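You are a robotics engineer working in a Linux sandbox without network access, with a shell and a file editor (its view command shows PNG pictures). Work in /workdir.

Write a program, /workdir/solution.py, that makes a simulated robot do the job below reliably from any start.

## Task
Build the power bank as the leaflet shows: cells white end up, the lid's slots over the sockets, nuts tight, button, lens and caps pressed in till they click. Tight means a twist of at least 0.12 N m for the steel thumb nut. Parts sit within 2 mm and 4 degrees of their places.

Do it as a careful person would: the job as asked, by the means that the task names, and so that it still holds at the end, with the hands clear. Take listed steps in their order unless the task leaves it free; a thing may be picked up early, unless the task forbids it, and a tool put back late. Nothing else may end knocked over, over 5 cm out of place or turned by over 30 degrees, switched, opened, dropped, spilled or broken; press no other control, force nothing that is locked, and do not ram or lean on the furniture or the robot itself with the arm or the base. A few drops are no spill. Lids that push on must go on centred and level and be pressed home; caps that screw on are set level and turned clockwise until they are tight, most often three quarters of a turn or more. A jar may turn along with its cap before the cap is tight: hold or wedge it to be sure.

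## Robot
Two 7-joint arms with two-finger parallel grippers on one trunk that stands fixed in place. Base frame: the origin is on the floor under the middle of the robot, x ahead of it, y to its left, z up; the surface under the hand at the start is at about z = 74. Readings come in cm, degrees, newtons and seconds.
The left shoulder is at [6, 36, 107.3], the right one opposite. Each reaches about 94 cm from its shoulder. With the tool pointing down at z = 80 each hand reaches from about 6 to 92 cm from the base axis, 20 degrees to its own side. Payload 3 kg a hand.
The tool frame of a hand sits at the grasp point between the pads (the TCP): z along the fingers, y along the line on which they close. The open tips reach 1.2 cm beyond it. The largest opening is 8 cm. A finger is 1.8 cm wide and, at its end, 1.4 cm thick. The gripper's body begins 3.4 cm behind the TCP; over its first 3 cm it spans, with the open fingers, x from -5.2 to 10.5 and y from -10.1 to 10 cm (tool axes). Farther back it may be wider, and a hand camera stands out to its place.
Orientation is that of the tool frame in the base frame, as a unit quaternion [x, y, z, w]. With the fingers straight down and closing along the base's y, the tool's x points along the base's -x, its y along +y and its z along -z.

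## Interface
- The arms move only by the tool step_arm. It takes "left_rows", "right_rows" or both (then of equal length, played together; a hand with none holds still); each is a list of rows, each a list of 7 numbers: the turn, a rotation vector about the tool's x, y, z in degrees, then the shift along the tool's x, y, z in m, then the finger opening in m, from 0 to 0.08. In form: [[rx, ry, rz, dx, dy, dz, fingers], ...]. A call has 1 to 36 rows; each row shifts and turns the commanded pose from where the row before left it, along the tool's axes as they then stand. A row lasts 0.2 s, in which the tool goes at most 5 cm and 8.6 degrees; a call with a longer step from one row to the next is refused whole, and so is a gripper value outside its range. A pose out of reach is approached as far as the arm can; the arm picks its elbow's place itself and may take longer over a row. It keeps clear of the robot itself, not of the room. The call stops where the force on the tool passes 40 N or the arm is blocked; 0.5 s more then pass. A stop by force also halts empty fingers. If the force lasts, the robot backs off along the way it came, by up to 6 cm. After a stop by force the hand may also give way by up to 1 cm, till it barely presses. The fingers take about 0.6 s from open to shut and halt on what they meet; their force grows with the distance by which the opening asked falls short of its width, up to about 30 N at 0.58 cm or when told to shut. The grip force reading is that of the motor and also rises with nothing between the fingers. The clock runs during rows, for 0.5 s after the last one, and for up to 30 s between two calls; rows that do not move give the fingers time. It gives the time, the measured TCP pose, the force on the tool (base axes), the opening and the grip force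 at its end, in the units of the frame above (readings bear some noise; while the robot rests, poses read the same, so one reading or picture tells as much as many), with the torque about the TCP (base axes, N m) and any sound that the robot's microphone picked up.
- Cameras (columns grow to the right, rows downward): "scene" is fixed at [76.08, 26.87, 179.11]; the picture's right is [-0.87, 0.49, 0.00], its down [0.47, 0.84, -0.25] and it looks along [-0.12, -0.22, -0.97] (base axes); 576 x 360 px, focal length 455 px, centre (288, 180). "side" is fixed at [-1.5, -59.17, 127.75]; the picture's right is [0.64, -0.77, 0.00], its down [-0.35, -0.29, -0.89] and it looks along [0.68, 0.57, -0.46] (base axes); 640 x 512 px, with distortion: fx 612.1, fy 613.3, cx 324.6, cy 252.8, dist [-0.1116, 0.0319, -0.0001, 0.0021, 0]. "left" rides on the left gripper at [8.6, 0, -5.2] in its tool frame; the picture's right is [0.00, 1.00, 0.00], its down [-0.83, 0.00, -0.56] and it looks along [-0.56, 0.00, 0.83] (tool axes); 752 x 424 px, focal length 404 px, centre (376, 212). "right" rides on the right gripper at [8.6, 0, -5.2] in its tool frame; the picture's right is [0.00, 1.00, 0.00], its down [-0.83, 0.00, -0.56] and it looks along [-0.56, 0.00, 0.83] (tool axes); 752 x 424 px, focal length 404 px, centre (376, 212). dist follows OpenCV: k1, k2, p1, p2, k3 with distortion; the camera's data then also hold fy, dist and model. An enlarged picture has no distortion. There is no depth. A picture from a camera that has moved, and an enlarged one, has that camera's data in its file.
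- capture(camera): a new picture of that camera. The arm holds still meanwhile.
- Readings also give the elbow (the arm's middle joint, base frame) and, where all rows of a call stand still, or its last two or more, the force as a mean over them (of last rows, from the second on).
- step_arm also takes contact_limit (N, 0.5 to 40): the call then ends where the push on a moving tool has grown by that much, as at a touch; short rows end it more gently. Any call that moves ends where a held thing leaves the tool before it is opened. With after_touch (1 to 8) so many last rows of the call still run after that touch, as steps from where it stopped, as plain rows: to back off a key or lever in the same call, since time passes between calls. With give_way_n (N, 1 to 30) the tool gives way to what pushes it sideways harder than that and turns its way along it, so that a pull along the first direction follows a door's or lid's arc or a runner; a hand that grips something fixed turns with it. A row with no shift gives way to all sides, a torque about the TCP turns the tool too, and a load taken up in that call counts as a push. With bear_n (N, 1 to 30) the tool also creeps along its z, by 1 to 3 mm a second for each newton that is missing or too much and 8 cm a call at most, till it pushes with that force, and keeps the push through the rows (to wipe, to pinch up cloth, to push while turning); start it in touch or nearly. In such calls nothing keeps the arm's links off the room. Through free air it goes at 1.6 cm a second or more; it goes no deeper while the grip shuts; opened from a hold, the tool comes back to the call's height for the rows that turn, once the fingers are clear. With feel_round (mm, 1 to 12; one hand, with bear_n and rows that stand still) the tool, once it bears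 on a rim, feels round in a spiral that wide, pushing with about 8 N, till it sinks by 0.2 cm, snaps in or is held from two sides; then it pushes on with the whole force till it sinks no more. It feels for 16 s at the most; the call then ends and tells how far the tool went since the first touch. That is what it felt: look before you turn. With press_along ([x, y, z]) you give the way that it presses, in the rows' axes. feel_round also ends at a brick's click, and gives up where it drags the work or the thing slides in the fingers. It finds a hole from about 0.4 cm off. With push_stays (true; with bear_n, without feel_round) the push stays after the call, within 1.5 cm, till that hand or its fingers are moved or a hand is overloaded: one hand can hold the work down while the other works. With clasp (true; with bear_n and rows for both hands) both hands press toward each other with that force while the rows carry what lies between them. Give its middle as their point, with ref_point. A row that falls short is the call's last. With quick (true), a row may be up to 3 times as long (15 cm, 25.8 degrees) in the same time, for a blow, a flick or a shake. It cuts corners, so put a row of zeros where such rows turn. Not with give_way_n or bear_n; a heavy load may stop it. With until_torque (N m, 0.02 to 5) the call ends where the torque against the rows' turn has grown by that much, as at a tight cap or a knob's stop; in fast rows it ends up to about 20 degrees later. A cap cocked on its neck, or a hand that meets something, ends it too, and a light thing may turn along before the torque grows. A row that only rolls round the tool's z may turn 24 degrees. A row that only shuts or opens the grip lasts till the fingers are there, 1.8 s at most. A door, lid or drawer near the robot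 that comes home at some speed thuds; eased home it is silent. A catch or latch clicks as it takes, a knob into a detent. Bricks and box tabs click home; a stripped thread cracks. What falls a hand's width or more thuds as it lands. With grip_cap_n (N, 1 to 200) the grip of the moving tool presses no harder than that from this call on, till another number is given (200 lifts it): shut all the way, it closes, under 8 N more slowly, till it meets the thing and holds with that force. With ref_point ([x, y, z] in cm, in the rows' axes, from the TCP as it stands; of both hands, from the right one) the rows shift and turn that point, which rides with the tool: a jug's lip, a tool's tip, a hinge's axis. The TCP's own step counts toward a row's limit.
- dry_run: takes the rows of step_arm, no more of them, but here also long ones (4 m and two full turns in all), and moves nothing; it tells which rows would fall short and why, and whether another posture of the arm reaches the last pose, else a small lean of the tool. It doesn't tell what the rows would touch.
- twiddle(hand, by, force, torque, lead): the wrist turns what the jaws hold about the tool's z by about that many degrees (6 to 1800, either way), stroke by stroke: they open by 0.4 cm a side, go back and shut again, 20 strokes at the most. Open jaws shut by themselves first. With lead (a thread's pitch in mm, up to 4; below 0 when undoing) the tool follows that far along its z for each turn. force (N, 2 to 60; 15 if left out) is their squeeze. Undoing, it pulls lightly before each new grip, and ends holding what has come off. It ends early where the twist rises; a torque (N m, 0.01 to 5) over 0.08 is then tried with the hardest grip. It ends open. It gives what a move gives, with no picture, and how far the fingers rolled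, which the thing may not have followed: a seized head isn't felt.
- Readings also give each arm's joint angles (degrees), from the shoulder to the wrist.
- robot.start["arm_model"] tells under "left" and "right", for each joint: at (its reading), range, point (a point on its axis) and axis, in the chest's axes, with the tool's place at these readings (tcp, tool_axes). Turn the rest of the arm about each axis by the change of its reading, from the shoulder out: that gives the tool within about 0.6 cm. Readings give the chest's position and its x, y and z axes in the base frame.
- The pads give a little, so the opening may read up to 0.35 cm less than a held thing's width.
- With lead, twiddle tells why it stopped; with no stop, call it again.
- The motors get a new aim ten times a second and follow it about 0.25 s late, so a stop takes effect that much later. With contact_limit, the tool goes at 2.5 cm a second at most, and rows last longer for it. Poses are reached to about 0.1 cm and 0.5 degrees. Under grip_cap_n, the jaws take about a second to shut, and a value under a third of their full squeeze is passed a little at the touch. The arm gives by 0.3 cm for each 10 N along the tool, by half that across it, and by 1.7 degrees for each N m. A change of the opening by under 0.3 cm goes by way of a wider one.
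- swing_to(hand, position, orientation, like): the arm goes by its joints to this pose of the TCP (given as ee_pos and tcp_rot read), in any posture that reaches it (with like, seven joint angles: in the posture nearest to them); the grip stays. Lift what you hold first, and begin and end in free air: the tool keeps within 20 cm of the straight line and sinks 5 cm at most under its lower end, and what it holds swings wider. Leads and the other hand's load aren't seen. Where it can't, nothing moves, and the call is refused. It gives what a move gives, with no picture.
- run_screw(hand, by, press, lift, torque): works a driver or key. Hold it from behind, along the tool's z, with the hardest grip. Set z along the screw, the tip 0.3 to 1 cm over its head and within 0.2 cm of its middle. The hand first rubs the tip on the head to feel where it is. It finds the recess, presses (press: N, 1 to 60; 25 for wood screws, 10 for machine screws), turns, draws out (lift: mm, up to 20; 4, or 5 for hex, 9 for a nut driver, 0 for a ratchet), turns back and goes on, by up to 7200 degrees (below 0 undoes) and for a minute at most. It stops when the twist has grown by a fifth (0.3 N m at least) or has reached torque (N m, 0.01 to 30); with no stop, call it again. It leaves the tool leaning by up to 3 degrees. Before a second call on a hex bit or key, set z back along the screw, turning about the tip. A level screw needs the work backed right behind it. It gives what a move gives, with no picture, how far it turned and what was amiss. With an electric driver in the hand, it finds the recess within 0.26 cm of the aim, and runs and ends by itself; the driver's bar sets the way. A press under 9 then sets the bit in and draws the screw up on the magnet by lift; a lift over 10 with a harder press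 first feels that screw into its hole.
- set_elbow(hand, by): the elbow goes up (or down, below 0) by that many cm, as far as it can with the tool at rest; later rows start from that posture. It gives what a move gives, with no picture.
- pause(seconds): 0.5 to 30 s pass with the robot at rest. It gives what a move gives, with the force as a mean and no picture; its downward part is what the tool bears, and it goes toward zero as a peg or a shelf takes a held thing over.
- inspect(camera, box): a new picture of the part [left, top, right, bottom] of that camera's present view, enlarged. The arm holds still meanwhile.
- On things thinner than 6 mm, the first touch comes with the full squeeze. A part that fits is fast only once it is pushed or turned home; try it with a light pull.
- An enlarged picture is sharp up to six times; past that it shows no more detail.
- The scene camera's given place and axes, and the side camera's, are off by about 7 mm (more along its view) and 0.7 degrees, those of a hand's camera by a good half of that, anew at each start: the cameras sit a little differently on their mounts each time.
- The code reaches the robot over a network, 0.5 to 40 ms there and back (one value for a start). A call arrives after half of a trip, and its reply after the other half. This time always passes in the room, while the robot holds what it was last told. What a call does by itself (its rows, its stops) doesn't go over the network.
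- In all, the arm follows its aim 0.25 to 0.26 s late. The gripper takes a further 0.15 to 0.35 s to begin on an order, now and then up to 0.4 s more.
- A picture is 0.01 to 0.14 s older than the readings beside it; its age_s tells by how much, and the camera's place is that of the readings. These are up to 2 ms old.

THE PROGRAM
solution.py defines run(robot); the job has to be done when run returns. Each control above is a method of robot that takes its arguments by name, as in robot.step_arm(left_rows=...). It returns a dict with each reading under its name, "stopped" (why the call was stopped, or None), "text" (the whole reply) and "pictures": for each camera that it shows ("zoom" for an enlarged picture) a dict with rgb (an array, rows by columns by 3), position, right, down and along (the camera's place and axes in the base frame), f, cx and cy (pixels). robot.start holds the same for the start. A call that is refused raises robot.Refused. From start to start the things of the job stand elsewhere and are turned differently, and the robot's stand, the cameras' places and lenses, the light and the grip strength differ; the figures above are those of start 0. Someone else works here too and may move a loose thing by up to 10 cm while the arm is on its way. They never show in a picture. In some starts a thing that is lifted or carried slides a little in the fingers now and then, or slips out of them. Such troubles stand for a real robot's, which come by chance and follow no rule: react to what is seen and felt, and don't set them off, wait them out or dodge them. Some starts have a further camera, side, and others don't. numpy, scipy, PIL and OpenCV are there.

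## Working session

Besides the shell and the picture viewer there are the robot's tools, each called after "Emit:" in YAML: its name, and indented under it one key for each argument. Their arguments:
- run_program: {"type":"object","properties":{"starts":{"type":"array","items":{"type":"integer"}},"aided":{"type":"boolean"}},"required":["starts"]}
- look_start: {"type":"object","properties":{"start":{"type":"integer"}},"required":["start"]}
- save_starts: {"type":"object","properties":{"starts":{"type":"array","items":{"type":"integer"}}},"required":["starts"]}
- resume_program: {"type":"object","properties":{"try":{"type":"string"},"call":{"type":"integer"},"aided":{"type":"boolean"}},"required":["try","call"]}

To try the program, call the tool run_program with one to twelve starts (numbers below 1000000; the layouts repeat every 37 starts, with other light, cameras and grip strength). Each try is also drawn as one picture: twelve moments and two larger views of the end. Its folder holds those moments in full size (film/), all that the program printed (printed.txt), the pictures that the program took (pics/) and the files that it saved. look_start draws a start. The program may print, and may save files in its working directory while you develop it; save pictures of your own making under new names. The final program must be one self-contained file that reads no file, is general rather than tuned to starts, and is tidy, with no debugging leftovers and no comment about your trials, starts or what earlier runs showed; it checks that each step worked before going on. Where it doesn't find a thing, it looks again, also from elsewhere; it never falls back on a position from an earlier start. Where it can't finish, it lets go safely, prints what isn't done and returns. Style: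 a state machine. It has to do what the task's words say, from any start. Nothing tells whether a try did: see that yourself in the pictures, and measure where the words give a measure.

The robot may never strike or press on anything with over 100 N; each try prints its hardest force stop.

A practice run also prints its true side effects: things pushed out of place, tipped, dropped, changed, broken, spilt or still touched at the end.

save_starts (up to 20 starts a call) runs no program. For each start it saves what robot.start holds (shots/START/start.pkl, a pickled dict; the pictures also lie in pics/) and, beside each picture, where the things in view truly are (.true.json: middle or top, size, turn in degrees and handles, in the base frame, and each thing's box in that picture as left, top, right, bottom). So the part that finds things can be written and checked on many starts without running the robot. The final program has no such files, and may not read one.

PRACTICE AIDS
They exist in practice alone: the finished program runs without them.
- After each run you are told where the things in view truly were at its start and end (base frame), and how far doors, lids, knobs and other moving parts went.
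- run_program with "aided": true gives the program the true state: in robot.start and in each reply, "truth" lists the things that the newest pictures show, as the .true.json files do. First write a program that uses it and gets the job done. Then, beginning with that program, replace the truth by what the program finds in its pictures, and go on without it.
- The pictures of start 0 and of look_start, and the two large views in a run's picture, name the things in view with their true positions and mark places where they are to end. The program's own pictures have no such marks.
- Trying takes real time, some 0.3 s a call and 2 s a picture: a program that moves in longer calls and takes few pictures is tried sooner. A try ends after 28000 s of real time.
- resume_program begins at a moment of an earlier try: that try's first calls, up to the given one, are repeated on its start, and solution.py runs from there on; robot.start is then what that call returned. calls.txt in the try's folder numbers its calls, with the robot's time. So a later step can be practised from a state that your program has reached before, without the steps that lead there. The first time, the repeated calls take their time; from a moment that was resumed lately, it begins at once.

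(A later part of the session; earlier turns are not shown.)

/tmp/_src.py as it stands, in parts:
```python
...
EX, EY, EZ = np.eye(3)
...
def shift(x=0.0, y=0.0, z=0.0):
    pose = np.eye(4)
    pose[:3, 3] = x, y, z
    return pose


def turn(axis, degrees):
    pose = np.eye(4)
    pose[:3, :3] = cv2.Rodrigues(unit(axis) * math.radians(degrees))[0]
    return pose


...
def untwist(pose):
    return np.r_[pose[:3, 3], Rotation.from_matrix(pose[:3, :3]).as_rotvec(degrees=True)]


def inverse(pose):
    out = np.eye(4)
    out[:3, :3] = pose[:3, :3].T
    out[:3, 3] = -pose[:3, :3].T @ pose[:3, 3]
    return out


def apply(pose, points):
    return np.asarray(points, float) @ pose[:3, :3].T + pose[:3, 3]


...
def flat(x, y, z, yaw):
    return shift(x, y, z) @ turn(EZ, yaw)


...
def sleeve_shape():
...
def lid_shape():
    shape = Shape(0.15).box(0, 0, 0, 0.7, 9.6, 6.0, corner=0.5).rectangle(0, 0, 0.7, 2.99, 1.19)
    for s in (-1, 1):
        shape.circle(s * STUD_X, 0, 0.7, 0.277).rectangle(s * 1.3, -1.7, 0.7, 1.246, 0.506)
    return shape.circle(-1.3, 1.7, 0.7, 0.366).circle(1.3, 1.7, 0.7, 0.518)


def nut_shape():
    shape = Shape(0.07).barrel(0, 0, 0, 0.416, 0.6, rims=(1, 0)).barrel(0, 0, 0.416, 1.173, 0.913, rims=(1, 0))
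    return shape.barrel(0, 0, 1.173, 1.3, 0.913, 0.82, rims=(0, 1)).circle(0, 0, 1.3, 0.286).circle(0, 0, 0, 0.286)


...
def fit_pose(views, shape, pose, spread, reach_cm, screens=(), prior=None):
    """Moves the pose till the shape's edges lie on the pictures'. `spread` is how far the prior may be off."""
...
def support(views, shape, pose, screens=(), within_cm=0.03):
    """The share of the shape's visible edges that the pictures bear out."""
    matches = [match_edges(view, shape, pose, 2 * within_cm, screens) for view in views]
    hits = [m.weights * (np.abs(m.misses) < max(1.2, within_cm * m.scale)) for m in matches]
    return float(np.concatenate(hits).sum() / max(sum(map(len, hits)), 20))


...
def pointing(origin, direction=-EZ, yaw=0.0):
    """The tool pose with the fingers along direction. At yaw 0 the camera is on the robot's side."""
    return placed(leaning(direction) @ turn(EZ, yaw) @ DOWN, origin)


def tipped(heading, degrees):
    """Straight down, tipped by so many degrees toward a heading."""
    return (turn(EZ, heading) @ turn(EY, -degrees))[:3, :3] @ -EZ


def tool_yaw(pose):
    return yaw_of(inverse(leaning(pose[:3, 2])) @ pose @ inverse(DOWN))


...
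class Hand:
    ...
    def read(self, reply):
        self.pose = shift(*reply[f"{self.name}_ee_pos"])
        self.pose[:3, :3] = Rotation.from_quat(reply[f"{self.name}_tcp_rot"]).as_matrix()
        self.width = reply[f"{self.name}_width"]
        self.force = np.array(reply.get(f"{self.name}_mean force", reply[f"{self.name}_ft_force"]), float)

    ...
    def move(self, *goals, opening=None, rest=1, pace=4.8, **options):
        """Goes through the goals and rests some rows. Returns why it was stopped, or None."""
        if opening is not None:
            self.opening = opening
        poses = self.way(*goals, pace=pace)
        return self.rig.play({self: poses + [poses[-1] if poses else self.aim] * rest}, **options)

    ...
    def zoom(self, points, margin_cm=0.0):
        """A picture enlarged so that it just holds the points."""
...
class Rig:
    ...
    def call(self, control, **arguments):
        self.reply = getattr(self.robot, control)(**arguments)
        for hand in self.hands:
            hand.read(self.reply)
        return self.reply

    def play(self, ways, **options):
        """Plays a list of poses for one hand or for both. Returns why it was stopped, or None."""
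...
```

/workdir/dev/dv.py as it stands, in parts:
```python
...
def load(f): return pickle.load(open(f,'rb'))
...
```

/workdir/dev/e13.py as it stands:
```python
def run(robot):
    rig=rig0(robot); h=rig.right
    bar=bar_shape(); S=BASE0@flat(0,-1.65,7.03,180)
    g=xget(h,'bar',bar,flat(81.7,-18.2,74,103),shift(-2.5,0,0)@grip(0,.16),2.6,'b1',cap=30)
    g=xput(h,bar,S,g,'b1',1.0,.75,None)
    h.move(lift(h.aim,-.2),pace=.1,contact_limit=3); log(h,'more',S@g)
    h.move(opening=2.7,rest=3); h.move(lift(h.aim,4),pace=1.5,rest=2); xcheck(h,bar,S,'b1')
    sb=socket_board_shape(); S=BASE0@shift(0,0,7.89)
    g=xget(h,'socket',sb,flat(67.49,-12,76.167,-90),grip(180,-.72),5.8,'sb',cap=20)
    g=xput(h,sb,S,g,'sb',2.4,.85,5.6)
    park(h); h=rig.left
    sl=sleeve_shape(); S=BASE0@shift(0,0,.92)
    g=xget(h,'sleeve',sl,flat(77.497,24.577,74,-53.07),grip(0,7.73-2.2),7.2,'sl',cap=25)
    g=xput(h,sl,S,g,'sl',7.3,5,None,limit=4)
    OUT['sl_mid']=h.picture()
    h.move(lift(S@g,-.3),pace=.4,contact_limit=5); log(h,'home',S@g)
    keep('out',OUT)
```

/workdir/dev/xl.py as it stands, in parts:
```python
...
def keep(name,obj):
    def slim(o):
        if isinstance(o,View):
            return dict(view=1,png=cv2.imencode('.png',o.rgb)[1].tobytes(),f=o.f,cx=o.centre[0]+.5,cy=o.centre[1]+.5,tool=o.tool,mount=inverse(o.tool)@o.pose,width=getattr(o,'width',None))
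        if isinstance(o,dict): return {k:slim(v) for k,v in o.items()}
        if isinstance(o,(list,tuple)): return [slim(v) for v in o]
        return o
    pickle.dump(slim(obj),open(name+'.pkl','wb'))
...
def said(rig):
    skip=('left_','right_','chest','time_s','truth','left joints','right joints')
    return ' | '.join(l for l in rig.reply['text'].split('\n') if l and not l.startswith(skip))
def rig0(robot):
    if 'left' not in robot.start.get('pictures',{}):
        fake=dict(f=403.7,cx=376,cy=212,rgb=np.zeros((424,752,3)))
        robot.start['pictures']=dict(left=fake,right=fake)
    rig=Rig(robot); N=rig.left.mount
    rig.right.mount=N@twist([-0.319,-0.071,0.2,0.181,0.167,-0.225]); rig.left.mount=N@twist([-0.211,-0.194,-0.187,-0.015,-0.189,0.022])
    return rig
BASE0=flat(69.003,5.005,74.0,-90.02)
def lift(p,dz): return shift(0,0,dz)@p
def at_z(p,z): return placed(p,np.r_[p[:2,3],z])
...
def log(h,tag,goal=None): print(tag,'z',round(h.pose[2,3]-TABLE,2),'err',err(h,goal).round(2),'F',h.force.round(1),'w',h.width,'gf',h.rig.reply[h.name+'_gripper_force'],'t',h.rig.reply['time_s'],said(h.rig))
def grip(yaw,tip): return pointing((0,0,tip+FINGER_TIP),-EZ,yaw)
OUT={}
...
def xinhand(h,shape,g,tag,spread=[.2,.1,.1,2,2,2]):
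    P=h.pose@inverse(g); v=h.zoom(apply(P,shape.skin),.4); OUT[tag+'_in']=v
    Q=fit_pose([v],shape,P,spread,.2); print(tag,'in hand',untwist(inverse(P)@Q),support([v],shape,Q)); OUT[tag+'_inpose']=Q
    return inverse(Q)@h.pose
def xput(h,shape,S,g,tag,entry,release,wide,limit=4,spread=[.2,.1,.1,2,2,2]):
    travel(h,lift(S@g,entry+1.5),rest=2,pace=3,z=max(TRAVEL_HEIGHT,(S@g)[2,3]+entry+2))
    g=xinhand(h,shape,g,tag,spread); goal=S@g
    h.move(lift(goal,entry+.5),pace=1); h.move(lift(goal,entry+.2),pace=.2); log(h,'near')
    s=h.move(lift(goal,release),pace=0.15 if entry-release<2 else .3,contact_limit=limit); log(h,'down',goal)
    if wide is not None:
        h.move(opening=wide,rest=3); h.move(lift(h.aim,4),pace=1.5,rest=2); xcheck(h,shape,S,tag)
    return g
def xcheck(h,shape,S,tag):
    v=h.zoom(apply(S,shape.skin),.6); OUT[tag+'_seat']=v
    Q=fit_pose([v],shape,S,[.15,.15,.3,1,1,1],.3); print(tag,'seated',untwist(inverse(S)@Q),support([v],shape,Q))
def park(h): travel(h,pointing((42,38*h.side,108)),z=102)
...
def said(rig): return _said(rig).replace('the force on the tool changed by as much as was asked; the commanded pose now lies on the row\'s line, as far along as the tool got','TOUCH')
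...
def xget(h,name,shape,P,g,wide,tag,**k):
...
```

Emit:
resume_program:
  try: "runs/020_start0"
  call: 181
  aided: true

```text
start 0: the program crashed; ended at 331 s after 32 calls; force stops 0; side effects: none; picture: runs/023_start0/film.png
truly, at the start (base frame, cm): lithium cell middle [56.5, 39.7, 77.2], turned 61.0 degrees; lithium cell middle [51.1, 18.5, 77.6], turned -53.0 degrees; lithium cell middle [50.4, 14.1, 77.6], turned -6.0 degrees; lithium cell middle [49.6, 9.8, 77.6], turned 41.0 degrees; lithium cell middle [69.9, 34.7, 77.2], turned 99.0 degrees; lithium cell middle [69.1, 23.9, 77.2], turned -16.0 degrees; lithium cell middle [55.1, 13.3, 77.6], turned -178.0 degrees; lithium cell middle [58.2, 2.9, 77.2], turned -129.0 degrees; upright charging board middle [76.2, -12.0, 77.4], turned -90.0 degrees; contact bar middle [60.7, -37.9, 74.4], turned 8.0 degrees; contact bar middle [81.7, -18.2, 74.4], turned 103.0 degrees; socket board middle [67.5, -12.0, 76.7], turned -90.0 degrees; aluminium sleeve middle [77.5, 24.6, 77.9], turned -53.0 degrees; power bank lid middle [74.5, -26.0, 76.5], turned -90.0 degrees; steel thumb nut middle [62.9, 18.7, 74.6], turned 131.0 degrees; steel thumb nut middle [39.2, -23.0, 74.6], turned -148.0 degrees
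truly, at the end (base frame, cm): lithium cell middle [70.7, 4.0, 78.3], turned 56.0 degrees; lithium cell middle [67.4, 1.9, 78.3], turned -53.0 degrees; lithium cell middle [67.4, 6.1, 78.3], turned -6.0 degrees; lithium cell middle [67.4, 4.0, 78.3], turned 41.0 degrees; lithium cell middle [70.6, 8.1, 78.3], turned 99.0 degrees; lithium cell middle [70.7, 1.9, 78.3], turned -14.0 degrees; lithium cell middle [67.3, 8.2, 78.3], turned -177.0 degrees; lithium cell middle [70.7, 6.1, 78.3], turned -129.0 degrees; upright charging board middle [69.0, 5.0, 78.1], turned -90.0 degrees; contact bar middle [70.7, 5.0, 81.4], turned 90.0 degrees; contact bar middle [85.7, -25.8, 74.4], turned 104.0 degrees; socket board middle [67.5, -12.0, 76.7], turned -90.0 degrees; aluminium sleeve middle [77.5, 24.6, 77.9], turned -53.0 degrees; power bank lid middle [74.5, -26.0, 76.5], turned -90.0 degrees; steel thumb nut middle [62.9, 18.7, 74.6], turned 131.0 degrees; steel thumb nut middle [39.2, -23.0, 74.6], turned -148.0 degrees
moved {'name': 'contact bar', 'centre': [85.3, -25.1, 74.4], 'size': [8.5, 2.2, 0.9], 'yaw': 104.0, 'tilt': 0, 'foot_top_z': [74.0, 74.9]}
b1 found [-0.132 -0.251 -0.023 -0.114  0.03   0.061] 0.6231818415456809
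at z 2.71 err [-0.54  0.12  1.37  0.2  -0.18 -0.09] F [ 0.6  0.4 -0.2] w 2.65 gf 0.0 t 290.0 
shut z 2.71 err [-0.54  0.12  1.37  0.2  -0.18 -0.09] F [ 0.  -0.1  0. ] w 0.0 gf 21.3 t 291.2 
lifted z 7.7 err [-0.42  0.11  1.36  0.2  -0.18 -0.09] F [-0.1  0.   0.2] w 0.0 gf 21.7 t 293.9 
moved {'name': 'contact bar', 'centre': [85.7, -25.8, 74.4], 'size': [8.5, 2.2, 0.9], 'yaw': 104.0, 'tilt': 0, 'foot_top_z': [74.0, 74.9]}
b1 found [ 0.044  0.002  0.006 -0.312  0.095  0.153] 1.0
at z 2.72 err [-0.51  0.11  1.35  0.22  0.02 -0.25] F [-0.6 -0.5 -0.2] w 2.6 gf 0.0 t 302.3 
shut z 2.72 err [-0.51  0.11  1.35  0.22  0.02 -0.25] F [-0.1 -0.   0.1] w 0.0 gf 23.5 t 303.6 
lifted z 7.55 err [-0.35  0.18  1.18  0.22  0.02 -0.25] F [-0.2 -0.1  0.2] w 0.0 gf 23.4 t 306.2 
b1 found [ 0.051 -0.005  0.017 -0.108 -0.004  0.105] 1.0
at z 2.71 err [-0.58  0.12  1.33  0.24 -0.11 -0.14] F [ 0.3 -0.1  0.7] w 2.6 gf 0.1 t 314.9 
shut z 2.71 err [-0.58  0.12  1.33  0.24 -0.11 -0.14] F [-0.2  0.1 -0. ] w 0.01 gf 23.4 t 316.2 
lifted z 7.61 err [-0.49  0.14  1.23  0.24 -0.11 -0.14] F [-0.   0.   0.1] w 0.01 gf 22.9 t 318.9 
b1 found [ 0.024 -0.026  0.019 -0.016  0.023  0.096] 1.0
at z 2.85 err [-0.62  0.07  1.47  0.29 -0.19 -0.13] F [-0.9 -0.3  0. ] w 2.59 gf 0.1 t 327.3 
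shut z 2.83 err [-0.63  0.04  1.45  0.29 -0.19 -0.13] F [ 0.1 -0.  -0.1] w 0.01 gf 22.4 t 328.6 
lifted z 7.75 err [-0.34  0.16  1.37  0.29 -0.19 -0.13] F [-0.5  0.4  0. ] w 0.01 gf 22.8 t 331.2 
Traceback (most recent call last):
  File "solution.py", line 711, in run
    g=xget(h,'bar',bar,flat(81.7,-18.2,74,103),shift(-2.5,0,0)@grip(0,.16),2.6,'b1',cap=30)
  File "solution.py", line 707, in xget
    raise RuntimeError('lost')
RuntimeError: lost
```

```bash
cd /workdir; python3 - <<'E'
s=open('dev/e13.py').read()
s=s.replace("g=xget(h,'bar',bar,flat(81.7,-18.2,74,103),shift(-2.5,0,0)@grip(0,.16),2.6,'b1',cap=30)",
"""P=flat(85.72,-25.8,74,104.1); G=inverse(P)@pointing((85.72-.08,-25.8,74+1.2+.28),tipped(14,5),104.1)
    xget(h,'bar',bar,P,G,2.8,'b1',cap=30); g=xinhand(h,bar,grip(0,.2),'b1x',[.3,.1,.3,2,2,2])""")
open('dev/e13.py','w').write(s)
E
dev/mk dev/e13.py; sed -n '181,190p' runs/023_start0/calls.txt | tr '\n' ';'
```

```text
725 solution.py
181 278.9 s step_arm;182 284.2 s step_arm;183 287.5 s step_arm;184 287.5 s inspect;185 288.7 s step_arm;186 290.0 s step_arm;187 291.2 s step_arm;188 292.4 s step_arm;189 293.9 s step_arm;190 296.6 s step_arm;
```

Emit:
resume_program:
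  try: "runs/023_start0"
  call: 183
  aided: true

```text
start 0: the program ran to its end; ended at 366 s after 50 calls; force stops 0; side effects: pb sleeve is still touched; picture: runs/024_start0/film.png
truly, at the start (base frame, cm): lithium cell middle [56.5, 39.7, 77.2], turned 61.0 degrees; lithium cell middle [51.1, 18.5, 77.6], turned -53.0 degrees; lithium cell middle [50.4, 14.1, 77.6], turned -6.0 degrees; lithium cell middle [49.6, 9.8, 77.6], turned 41.0 degrees; lithium cell middle [69.9, 34.7, 77.2], turned 99.0 degrees; lithium cell middle [69.1, 23.9, 77.2], turned -16.0 degrees; lithium cell middle [55.1, 13.3, 77.6], turned -178.0 degrees; lithium cell middle [58.2, 2.9, 77.2], turned -129.0 degrees; upright charging board middle [76.2, -12.0, 77.4], turned -90.0 degrees; contact bar middle [60.7, -37.9, 74.4], turned 8.0 degrees; contact bar middle [81.7, -18.2, 74.4], turned 103.0 degrees; socket board middle [67.5, -12.0, 76.7], turned -90.0 degrees; aluminium sleeve middle [77.5, 24.6, 77.9], turned -53.0 degrees; power bank lid middle [74.5, -26.0, 76.5], turned -90.0 degrees; steel thumb nut middle [62.9, 18.7, 74.6], turned 131.0 degrees; steel thumb nut middle [39.2, -23.0, 74.6], turned -148.0 degrees
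truly, at the end (base frame, cm): lithium cell middle [70.7, 4.0, 78.3], turned 56.0 degrees; lithium cell middle [67.4, 1.8, 78.3], turned -54.0 degrees; lithium cell middle [67.4, 6.0, 78.3], turned -6.0 degrees; lithium cell middle [67.4, 3.9, 78.3], turned 41.0 degrees; lithium cell middle [70.6, 8.1, 78.3], turned 99.0 degrees; lithium cell middle [70.7, 1.9, 78.3], turned -14.0 degrees; lithium cell middle [67.3, 8.1, 78.3], turned -177.0 degrees; contact bar middle [70.6, 5.0, 81.4], turned 90.0 degrees; contact bar middle [67.4, 5.0, 81.4], turned 90.0 degrees; socket board middle [69.0, 4.9, 82.4], turned -90.0 degrees; aluminium sleeve middle [69.1, 5.0, 79.0], turned -90.0 degrees; power bank lid middle [74.5, -26.0, 76.5], turned -90.0 degrees; steel thumb nut middle [62.9, 18.7, 74.6], turned 131.0 degrees; steel thumb nut middle [39.2, -23.0, 74.6], turned -148.0 degrees; power button middle [54.2, -14.0, 74.7], turned -79.0 degrees; torch lens middle [50.3, -8.4, 74.8], turned 29.0 degrees
b1 found [ 0.036  0.011  0.009  0.24   0.064 -0.079] 1.0
at z 1.45 err [-0.02 -0.11 -0.04 -0.03  0.03  0.03] F [-0.5  0.2  3.3] w 2.81 gf 0.1 t 295.6 
shut z 1.42 err [ 0.   -0.1  -0.07  0.06 -0.04  0.04] F [-1.  -0.2  3.1] w 2.15 gf 29.9 t 296.8 
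lifted z 6.29 err [-0.03 -0.13 -0.2  -0.03  0.03  0.03] F [-0.1 -0.2  0.1] w 2.13 gf 30.0 t 299.4 
b1x in hand [ 0.123  0.037 -0.04   4.462 -0.777 -0.083] 0.9012503107811813
b1 in hand [ 0.005 -0.003  0.003 -0.319  0.487  0.065] 0.8774545154248825
near z 9.46 err [-0.21 -0.16 -0.21 -0.36  0.09  0.09] F [-0.3  0.2 -1.1] w 2.14 gf 30.0 t 307.0 
down z 9.0 err [-0.08 -0.13  0.53 -0.2   0.09  0.09] F [ 0.4 -0.5 -0.6] w 2.14 gf 30.0 t 308.4 
more z 8.96 err [-0.09 -0.09  0.49 -0.2   0.09  0.09] F [ 0.2 -0.4  0.2] w 2.14 gf 30.1 t 309.5 stopped in row 3 (right hand): TOUCH
b1 seated [ 0.043 -0.032 -0.01  -0.414  0.084  0.461] 0.9645369881158677
sb found [-0.    -0.002  0.011  0.149 -0.178 -0.021] 0.9134417237271972
at z 2.66 err [ 0.03 -0.09  0.    0.18 -0.01  0.02] F [-0.3  0.3 -0.1] w 5.83 gf 0.0 t 320.1 
shut z 2.65 err [ 0.04 -0.08 -0.01  0.18 -0.01  0.02] F [-0.  -0.2  0.1] w 4.91 gf 17.9 t 321.4 
lifted z 7.62 err [ 0.06 -0.04 -0.04  0.18 -0.01  0.02] F [ 0.2  0.  -0. ] w 4.91 gf 17.3 t 324.1 
sb in hand [-0.035 -0.003 -0.001  0.503  0.766 -0.12 ] 0.9589393036999381
near z 10.97 err [ 0.1  -0.    0.01 -0.22 -0.01 -0.28] F [ 0.  -0.3  0.1] w 4.91 gf 17.7 t 330.1 
down z 9.2 err [ 0.03 -0.02  0.84 -0.22 -0.01 -0.28] F [-0.2 -0.4 -0.2] w 4.91 gf 17.2 t 333.2 
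sb seated [ 0.021  0.021 -0.003 -0.067 -0.201 -0.012] 0.8855378120475885
sl found [ 0.015 -0.019 -0.011  0.031 -0.015 -0.093] 0.809740176595496
at z 6.73 err [ 0.08  0.1   0.01 -0.11  0.08  0.19] F [ 0.5 -0.3 -0.3] w 7.18 gf 0.1 t 349.9 
shut z 6.73 err [ 0.08  0.1   0.01 -0.06 -0.07  0.19] F [-0.2 -0.1  0.1] w 5.97 gf 23.6 t 351.2 
lifted z 11.78 err [ 0.03  0.03  0.06 -0.11  0.08  0.19] F [ 0.1 -0.  -1.2] w 5.97 gf 23.4 t 353.9 
sl in hand [ 0.014  0.     0.021  0.063 -0.163  0.339] 0.816451294271209
near z 15.3 err [ 0.02  0.02  0.16 -0.16  0.04  0.01] F [-0.3  0.4 -1.5] w 5.97 gf 23.6 t 359.9 
down z 12.65 err [ 0.08  0.01  5.01 -0.16  0.04  0.01] F [-0.2  0.6 -1.2] w 5.97 gf 23.9 t 362.4 
home z 7.84 err [ 0.04 -0.04  0.2  -0.24 -0.04  0.01] F [ 0.2 -0.3 -0.1] w 5.97 gf 23.9 t 365.9 stopped in row 15 (left hand): TOUCH
```

```bash
cd /workdir; cat > dev/e15.py <<'E'
def run(robot):
    rig=rig0(robot); h=rig.left
    h.move(opening=7.2,rest=3); h.move(lift(h.aim,5),pace=2,rest=2); xcheck(h,sleeve_shape(),BASE0@shift(0,0,1.1),'sl')
    park(h); h=rig.right
    lid=lid_shape(); S=BASE0@shift(0,0,8.83)
    g=xget(h,'lid',lid,flat(74.5,-25.98,76.16,-90),grip(180,-.5),6.8,'lid',cap=20)
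    g=xput(h,lid,S,g,'lid',1.5,.65,6.6)
    h.move(at_z(h.aim,74+9.53+1.2+1.5),opening=0,rest=2); h.move(at_z(h.aim,74+9.53+1.2-.3),pace=.15,contact_limit=5); log(h,'lid top')
    h.move(lift(h.aim,5),rest=2); xcheck(h,lid,S,'lid2')
    park(h); h=rig.left
    nut=nut_shape(); S=BASE0@flat(-3.8,0,9.53,90)
    g=xget(h,'nut',nut,flat(62.9,18.7,74,0),grip(0,.2),2.8,'n0',cap=15,rnd=True)
    g=xput(h,nut,S,g,'n0',.8,0,None,limit=3,spread=[.2,.1,.1,2,2,.01])
    OUT['n0_on']=h.zoom(apply(S,nut.skin),2)
    rig.call('twiddle',hand='left',by=360,force=15,torque=.16,lead=.8); h.aim=h.pose; log(h,'tw'); print(tool_yaw(h.pose))
    OUT['n0_tw']=h.zoom(apply(S,nut.skin),2)
    keep('out',OUT)
E
dev/mk dev/e15.py; tail -1 runs/024_start0/calls.txt; python3 -c "
import json;d=json.load(open('/workdir/shots/0/pics/000_scene.true.json'));print([(t['name'],t['size'],t['foot_top_z']) for t in d['things'][8:]])"
```

```text
724 solution.py
233 365.9 s step_arm
[('upright charging board', [5.8, 0.8, 6.0], [74.4, 80.4]), ('contact bar', [8.5, 2.2, 0.9], [74.0, 74.9]), ('contact bar', [8.5, 2.2, 0.9], [74.0, 74.9]), ('socket board', [8.8, 5.0, 0.9], [76.2, 77.1]), ('aluminium sleeve', [9.6, 6.0, 7.8], [74.0, 81.8]), ('power bank lid', [9.6, 6.0, 0.7], [76.2, 76.9]), ('steel thumb nut', [1.8, 1.8, 1.3], [74.0, 75.3]), ('steel thumb nut', [1.8, 1.8, 1.3], [74.0, 75.3])]
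```

Emit:
resume_program:
  try: "runs/024_start0"
  call: 233
  aided: true

```text
start 0: the program ran to its end; ended at 447 s after 41 calls; force stops 0; side effects: none; picture: runs/025_start0/film.png
truly, at the start (base frame, cm): lithium cell middle [56.5, 39.7, 77.2], turned 61.0 degrees; lithium cell middle [51.1, 18.5, 77.6], turned -53.0 degrees; lithium cell middle [50.4, 14.1, 77.6], turned -6.0 degrees; lithium cell middle [49.6, 9.8, 77.6], turned 41.0 degrees; lithium cell middle [69.9, 34.7, 77.2], turned 99.0 degrees; lithium cell middle [69.1, 23.9, 77.2], turned -16.0 degrees; lithium cell middle [55.1, 13.3, 77.6], turned -178.0 degrees; lithium cell middle [58.2, 2.9, 77.2], turned -129.0 degrees; upright charging board middle [76.2, -12.0, 77.4], turned -90.0 degrees; contact bar middle [60.7, -37.9, 74.4], turned 8.0 degrees; contact bar middle [81.7, -18.2, 74.4], turned 103.0 degrees; socket board middle [67.5, -12.0, 76.7], turned -90.0 degrees; aluminium sleeve middle [77.5, 24.6, 77.9], turned -53.0 degrees; power bank lid middle [74.5, -26.0, 76.5], turned -90.0 degrees; steel thumb nut middle [62.9, 18.7, 74.6], turned 131.0 degrees; steel thumb nut middle [39.2, -23.0, 74.6], turned -148.0 degrees
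truly, at the end (base frame, cm): lithium cell middle [70.6, 4.0, 78.3], turned 59.0 degrees; lithium cell middle [67.3, 1.9, 78.3], turned -53.0 degrees; lithium cell middle [67.3, 6.1, 78.3], turned -6.0 degrees; lithium cell middle [67.3, 4.0, 78.3], turned 41.0 degrees; lithium cell middle [70.6, 8.2, 78.3], turned 100.0 degrees; lithium cell middle [70.6, 1.9, 78.3], turned -10.0 degrees; lithium cell middle [67.3, 8.2, 78.3], turned -177.0 degrees; lithium cell middle [70.6, 6.1, 78.3], turned -128.0 degrees; upright charging board middle [68.9, 5.1, 78.1], turned -90.0 degrees; contact bar middle [70.6, 5.0, 81.4], turned 90.0 degrees; contact bar middle [67.3, 5.1, 81.4], turned 90.0 degrees; socket board middle [71.5, -11.4, 75.9], turned -91.0 degrees; aluminium sleeve middle [68.9, 5.1, 79.0], turned -90.0 degrees; power bank lid middle [69.0, 5.0, 83.2], turned -90.0 degrees; steel thumb nut middle [69.0, 8.8, 84.6], turned 134.0 degrees; steel thumb nut middle [39.2, -23.0, 74.6], turned -148.0 degrees
sl seated [-0.012  0.075  0.002  0.039 -0.082 -0.096] 0.6849290783478444
lid found [ 0.041 -0.007  0.021 -0.034 -0.096 -0.041] 1.0
at z 2.86 err [ 0.01  0.07 -0.02 -0.15 -0.11  0.04] F [-0.1  0.1  0.4] w 6.84 gf 0.0 t 381.0 
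shut z 2.85 err [ 0.01  0.07 -0.03 -0.15 -0.11  0.04] F [ 0.3  0.1 -0.3] w 5.99 gf 18.9 t 382.4 
lifted z 7.8 err [-0.06 -0.   -0.08 -0.07 -0.03 -0.12] F [-0.1  0.1 -0.1] w 5.99 gf 17.5 t 385.0 
lid in hand [-0.029 -0.001 -0.017 -0.097  0.116 -0.04 ] 0.9647296114612887
near z 11.22 err [ 0.08  0.05  0.    0.18  0.29 -0.22] F [-0.2  0.  -1.2] w 5.99 gf 18.2 t 392.0 
down z 10.14 err [ 0.07  0.07  0.62  0.1   0.21 -0.22] F [ 0.3 -0.2 -0.8] w 5.99 gf 18.6 t 394.1 
lid seated [-0.078  0.05   0.027 -0.077  0.055  0.016] 0.9823047021208577
lid top z 10.82 err [0. 0. 0. 0. 0. 0.] F [ 0.5 -0.8 -0.5] w 0.0 gf 7.4 t 401.6 stopped in row 13 (right hand): TOUCH
lid2 seated [-0.076  0.062  0.001 -0.069 -0.084 -0.009] 0.9678492706374516
n0 found [-0.055 -0.007 -0.019  0.023  0.005 -0.   ] 0.8285799786450061
at z 1.53 err [-0.12  0.15  0.15  0.23  0.11 -0.11] F [ 0.4 -0.3  0.7] w 2.81 gf 0.1 t 416.7 
shut z 1.53 err [-0.12  0.14  0.15  0.23  0.11 -0.11] F [ 0.  -0.  -0.1] w 1.73 gf 14.7 t 418.0 
lifted z 6.42 err [-0.13  0.23  0.04  0.23  0.11 -0.11] F [-0.1  0.1  0.2] w 1.73 gf 15.3 t 420.7 
n0 in hand [-0.071 -0.001  0.035  0.005  0.522 -0.   ] 0.8407229387103327
near z 12.02 err [-0.12  0.12 -0.02  0.    0.18  0.02] F [-0.6  0.2 -0.7] w 1.73 gf 15.2 t 426.5 
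down z 11.6 err [-0.1   0.05  0.56  0.    0.06  0.02] F [ 1.7 -0.7 -0.5] w 1.73 gf 15.3 t 427.9 stopped in row 5 (left hand): TOUCH
tw z 11.55 err [0. 0. 0. 0. 0. 0.] F [0.  0.1 0.1] w 2.81 gf 0.0 t 447.4 fingers rolled: 360.0 | strokes: 3
179.5416362084918
```

```bash
cd /workdir; cat > dev/e16.py <<'E'
def run(robot):
    rig=rig0(robot); h=rig.left; nut=nut_shape(); S=BASE0@flat(-3.8,0,9.53,90)
    for k in range(3):
        t0=time.time()
        r=rig.call('twiddle',hand='left',by=1800,force=15,torque=.2,lead=.8); h.aim=h.pose; log(h,'tw'); print(tool_yaw(h.pose),time.time()-t0,[k for k in r if not k.startswith(('left','right'))],r['stopped'])
        v=OUT[f'n0_tw{k}']=h.zoom(apply(S,nut.skin),1); Q=fit_pose([v],nut,S,[.05,.05,.4,1,1,.01],.4); print(untwist(inverse(S)@Q),support([v],nut,Q))
        if 'stop' in r['text'] and 'no stop' not in r['text']: break
    keep('out',OUT)
E
dev/mk dev/e16.py; tail -2 runs/025_start0/calls.txt
```

```text
715 solution.py
273 447.4 s twiddle
274 447.4 s inspect
```

Emit:
resume_program:
  try: "runs/025_start0"
  call: 273
  aided: true

```text
start 0: the program ran to its end; ended at 639 s after 6 calls; force stops 0; side effects: none; picture: runs/026_start0/film.png
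truly, at the start (base frame, cm): lithium cell middle [56.5, 39.7, 77.2], turned 61.0 degrees; lithium cell middle [51.1, 18.5, 77.6], turned -53.0 degrees; lithium cell middle [50.4, 14.1, 77.6], turned -6.0 degrees; lithium cell middle [49.6, 9.8, 77.6], turned 41.0 degrees; lithium cell middle [69.9, 34.7, 77.2], turned 99.0 degrees; lithium cell middle [69.1, 23.9, 77.2], turned -16.0 degrees; lithium cell middle [55.1, 13.3, 77.6], turned -178.0 degrees; lithium cell middle [58.2, 2.9, 77.2], turned -129.0 degrees; upright charging board middle [76.2, -12.0, 77.4], turned -90.0 degrees; contact bar middle [60.7, -37.9, 74.4], turned 8.0 degrees; contact bar middle [81.7, -18.2, 74.4], turned 103.0 degrees; socket board middle [67.5, -12.0, 76.7], turned -90.0 degrees; aluminium sleeve middle [77.5, 24.6, 77.9], turned -53.0 degrees; power bank lid middle [74.5, -26.0, 76.5], turned -90.0 degrees; steel thumb nut middle [62.9, 18.7, 74.6], turned 131.0 degrees; steel thumb nut middle [39.2, -23.0, 74.6], turned -148.0 degrees
truly, at the end (base frame, cm): lithium cell middle [67.3, 1.9, 78.3], turned -54.0 degrees; lithium cell middle [67.4, 6.1, 78.3], turned -7.0 degrees; lithium cell middle [67.4, 4.0, 78.3], turned 40.0 degrees; lithium cell middle [70.6, 8.2, 78.3], turned 100.0 degrees; lithium cell middle [70.6, 1.9, 78.3], turned -11.0 degrees; lithium cell middle [67.4, 8.2, 78.3], turned -178.0 degrees; upright charging board middle [68.9, 5.0, 78.1], turned -91.0 degrees; contact bar middle [70.7, 5.0, 81.4], turned 90.0 degrees; contact bar middle [67.4, 5.1, 81.4], turned 89.0 degrees; socket board middle [71.5, -11.4, 75.9], turned -91.0 degrees; aluminium sleeve middle [69.0, 5.0, 79.0], turned -91.0 degrees; power bank lid middle [69.0, 5.0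, 83.2], turned -91.0 degrees; steel thumb nut middle [69.0, 8.8, 84.2], turned 100.0 degrees; steel thumb nut middle [39.2, -23.0, 74.6], turned -148.0 degrees; power button middle [54.2, -14.0, 74.7], turned -79.0 degrees; torch lens middle [50.3, -8.4, 74.8], turned 29.0 degrees
tw z 11.34 err [0. 0. 0. 0. 0. 0.] F [-0.1  0.1 -0. ] w 2.79 gf 0.2 t 507.8 fingers rolled: 920.0 | strokes: 6
158.79588341434305 87.28269839286804 ['stopped', 'text', 'time_s', 'chest position', 'chest axes', 'fingers rolled', 'strokes', 'truth', 'pictures'] None
[ 0.04   0.023  0.212 -0.049 -0.009  0.   ] 0.7669692773975262
tw z 11.24 err [0. 0. 0. 0. 0. 0.] F [ 0.  -0.1  0.1] w 2.79 gf 0.1 t 569.0 fingers rolled: 900.0 | strokes: 6
158.21163402632413 136.67446732521057 ['stopped', 'text', 'time_s', 'chest position', 'chest axes', 'fingers rolled', 'strokes', 'truth', 'pictures'] None
[ 0.051  0.015  0.026  0.007  0.079 -0.   ] 0.8567462829766599
tw z 10.89 err [0. 0. 0. 0. 0. 0.] F [-0.1  0.   0.1] w 2.72 gf 0.0 t 638.5 fingers rolled: 900.0 | strokes: 6
158.21163402632413 132.35100626945496 ['stopped', 'text', 'time_s', 'chest position', 'chest axes', 'fingers rolled', 'strokes', 'truth', 'pictures'] None
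[ 0.026  0.012 -0.001 -0.083  0.091  0.   ] 0.7868573527225617
```

```bash
cd /workdir; ls runs | tail -3; tail -7 runs/026_start0/calls.txt; for d in 019 020 021 023 024 025 026; do stat -c '%y %n' runs/${d}_start0/printed.txt; done
cat > dev/e17.py <<'E'
def run(robot):
    rig=rig0(robot); h=rig.left; nut=nut_shape(); S=BASE0@flat(-3.8,0,9.53,90)
    def tq(tag): print(tag,'yaw',round(tool_yaw(h.pose),1),'T',rig.reply['left_ft_torque'],'F',h.force,'w',h.width,'gf',rig.reply['left_gripper_force'],'t',rig.reply['time_s'],said(rig),[t['yaw'] for t in rig.reply['truth'] if 'nut' in t['name'] or 'lid' in t['name']])
    G=pointing(apply(S,(0,0,.35+1.2)),-EZ,60)
    t0=time.time()
    h.move(G,rest=2); tq('at'); h.move(G,rest=2); tq('at')
    h.move(opening=0,grip_cap_n=200); tq('shut')
    for k in range(8):
        rig.play({h:[h.aim@turn(EZ,2.5*(j+1)) for j in range(4)]+[h.aim@turn(EZ,10)]*3},until_torque=.3); tq('roll')
    h.move(opening=2.8,rest=2); tq('open')
    rig.call('twiddle',hand='left',by=200,force=30,torque=.16,lead=.8); h.aim=h.pose; tq('tw'); print(time.time()-t0)
E
dev/mk dev/e17.py
```

```text
024_start0
025_start0
026_start0
273 447.4 s twiddle
274 507.8 s twiddle
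275 507.8 s inspect
276 569.0 s twiddle
277 569.0 s inspect
278 638.5 s twiddle
279 638.5 s inspect
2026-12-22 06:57:31.314263498 +0000 runs/019_start0/printed.txt
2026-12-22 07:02:08.826276765 +0000 runs/020_start0/printed.txt
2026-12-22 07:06:09.951822907 +0000 runs/021_start0/printed.txt
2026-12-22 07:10:58.351215435 +0000 runs/023_start0/printed.txt
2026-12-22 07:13:42.818309942 +0000 runs/024_start0/printed.txt
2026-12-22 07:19:37.034326876 +0000 runs/025_start0/printed.txt
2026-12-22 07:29:19.174354706 +0000 runs/026_start0/printed.txt
718 solution.py
```

Emit:
resume_program:
  try: "runs/026_start0"
  call: 276
  aided: true

```text
start 0: the program ran to its end; ended at 612 s after 13 calls; force stops 0; side effects: none; picture: runs/027_start0/film.png
truly, at the start (base frame, cm): lithium cell middle [56.5, 39.7, 77.2], turned 61.0 degrees; lithium cell middle [51.1, 18.5, 77.6], turned -53.0 degrees; lithium cell middle [50.4, 14.1, 77.6], turned -6.0 degrees; lithium cell middle [49.6, 9.8, 77.6], turned 41.0 degrees; lithium cell middle [69.9, 34.7, 77.2], turned 99.0 degrees; lithium cell middle [69.1, 23.9, 77.2], turned -16.0 degrees; lithium cell middle [55.1, 13.3, 77.6], turned -178.0 degrees; lithium cell middle [58.2, 2.9, 77.2], turned -129.0 degrees; upright charging board middle [76.2, -12.0, 77.4], turned -90.0 degrees; contact bar middle [60.7, -37.9, 74.4], turned 8.0 degrees; contact bar middle [81.7, -18.2, 74.4], turned 103.0 degrees; socket board middle [67.5, -12.0, 76.7], turned -90.0 degrees; aluminium sleeve middle [77.5, 24.6, 77.9], turned -53.0 degrees; power bank lid middle [74.5, -26.0, 76.5], turned -90.0 degrees; steel thumb nut middle [62.9, 18.7, 74.6], turned 131.0 degrees; steel thumb nut middle [39.2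, -23.0, 74.6], turned -148.0 degrees
truly, at the end (base frame, cm): socket board middle [71.5, -11.4, 75.9], turned -91.0 degrees; aluminium sleeve middle [69.0, 5.0, 79.0], turned -90.0 degrees; power bank lid middle [69.1, 5.0, 83.2], turned -90.0 degrees; steel thumb nut middle [69.0, 8.8, 84.2], turned 86.0 degrees; steel thumb nut middle [39.2, -23.0, 74.6], turned -148.0 degrees; power button middle [54.2, -14.0, 74.7], turned -79.0 degrees; torch lens middle [50.3, -8.4, 74.8], turned 29.0 degrees; dust cap middle [56.0, -2.1, 74.7], turned 53.0 degrees; dust cap middle [45.3, -18.8, 74.7], turned 38.0 degrees; power bank base middle [69.0, 5.0, 79.4], turned -90.0 degrees; cell holder middle [53.1, 15.9, 75.0], turned -100.0 degrees; power bank leaflet middle [96.1, 1.1, 87.3], turned -89.0 degrees; kit parts holder middle [67.5, -19.5, 75.1], turned -90.0 degrees
at yaw 59.9 T [0.02, 0.0, 0.0] F [ 0.05  0.02 -0.04] w 2.79 gf 0.2 t 576.5  [-91.0, 115.0, -148.0]
at yaw 59.9 T [0.02, 0.02, -0.01] F [-0.04 -0.13  0.07] w 2.79 gf 0.1 t 577.6  [-91.0, 115.0, -148.0]
shut yaw 59.9 T [-0.01, 0.02, 0.01] F [0.24 0.04 0.26] w 1.7 gf 29.8 t 578.7  [-91.0, 115.0, -148.0]
roll yaw 50.1 T [0.01, 0.01, 0.06] F [ 0.1  -0.43 -0.44] w 1.7 gf 29.9 t 582.2  [-91.0, 105.0, -148.0]
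roll yaw 40.3 T [0.02, 0.01, 0.11] F [-0.16 -0.45 -2.51] w 1.69 gf 29.5 t 584.9  [-91.0, 99.0, -148.0]
roll yaw 30.0 T [0.0, 0.04, 0.04] F [ 0.36  0.26 -0.53] w 1.7 gf 30.0 t 586.8  [-91.0, 99.0, -148.0]
roll yaw 20.1 T [-0.04, 0.0, 0.06] F [-0.28  0.39 -0.08] w 1.7 gf 30.2 t 589.1  [-91.0, 97.0, -148.0]
roll yaw 10.0 T [-0.01, -0.03, 0.08] F [-0.05 -0.04  0.16] w 1.71 gf 30.6 t 592.3  [-91.0, 89.0, -148.0]
roll yaw 0.2 T [0.04, -0.03, 0.13] F [-0.06 -0.2  -0.16] w 1.71 gf 29.8 t 594.6  [-91.0, 86.0, -148.0]
roll yaw -9.8 T [-0.06, 0.0, 0.05] F [-0.16 -0.38 -0.12] w 1.7 gf 30.6 t 596.5  [-91.0, 86.0, -148.0]
roll yaw -19.9 T [0.0, 0.0, 0.05] F [-0.15 -0.22 -0.16] w 1.71 gf 30.0 t 598.8  [-91.0, 86.0, -148.0]
open yaw -19.9 T [0.01, 0.0, 0.01] F [ 0.03 -0.12 -0.67] w 2.77 gf 0.1 t 600.7  [-91.0, 86.0, -148.0]
tw yaw -21.6 T [0.01, 0.04, -0.04] F [-0.14 -0.07 -0.08] w 2.78 gf 0.0 t 612.1 fingers rolled: 1.0 | strokes: 2 | stopped: the twist at the wrist rose to the torque asked for [-90.0, 86.0, -148.0]
75.015620470047
```

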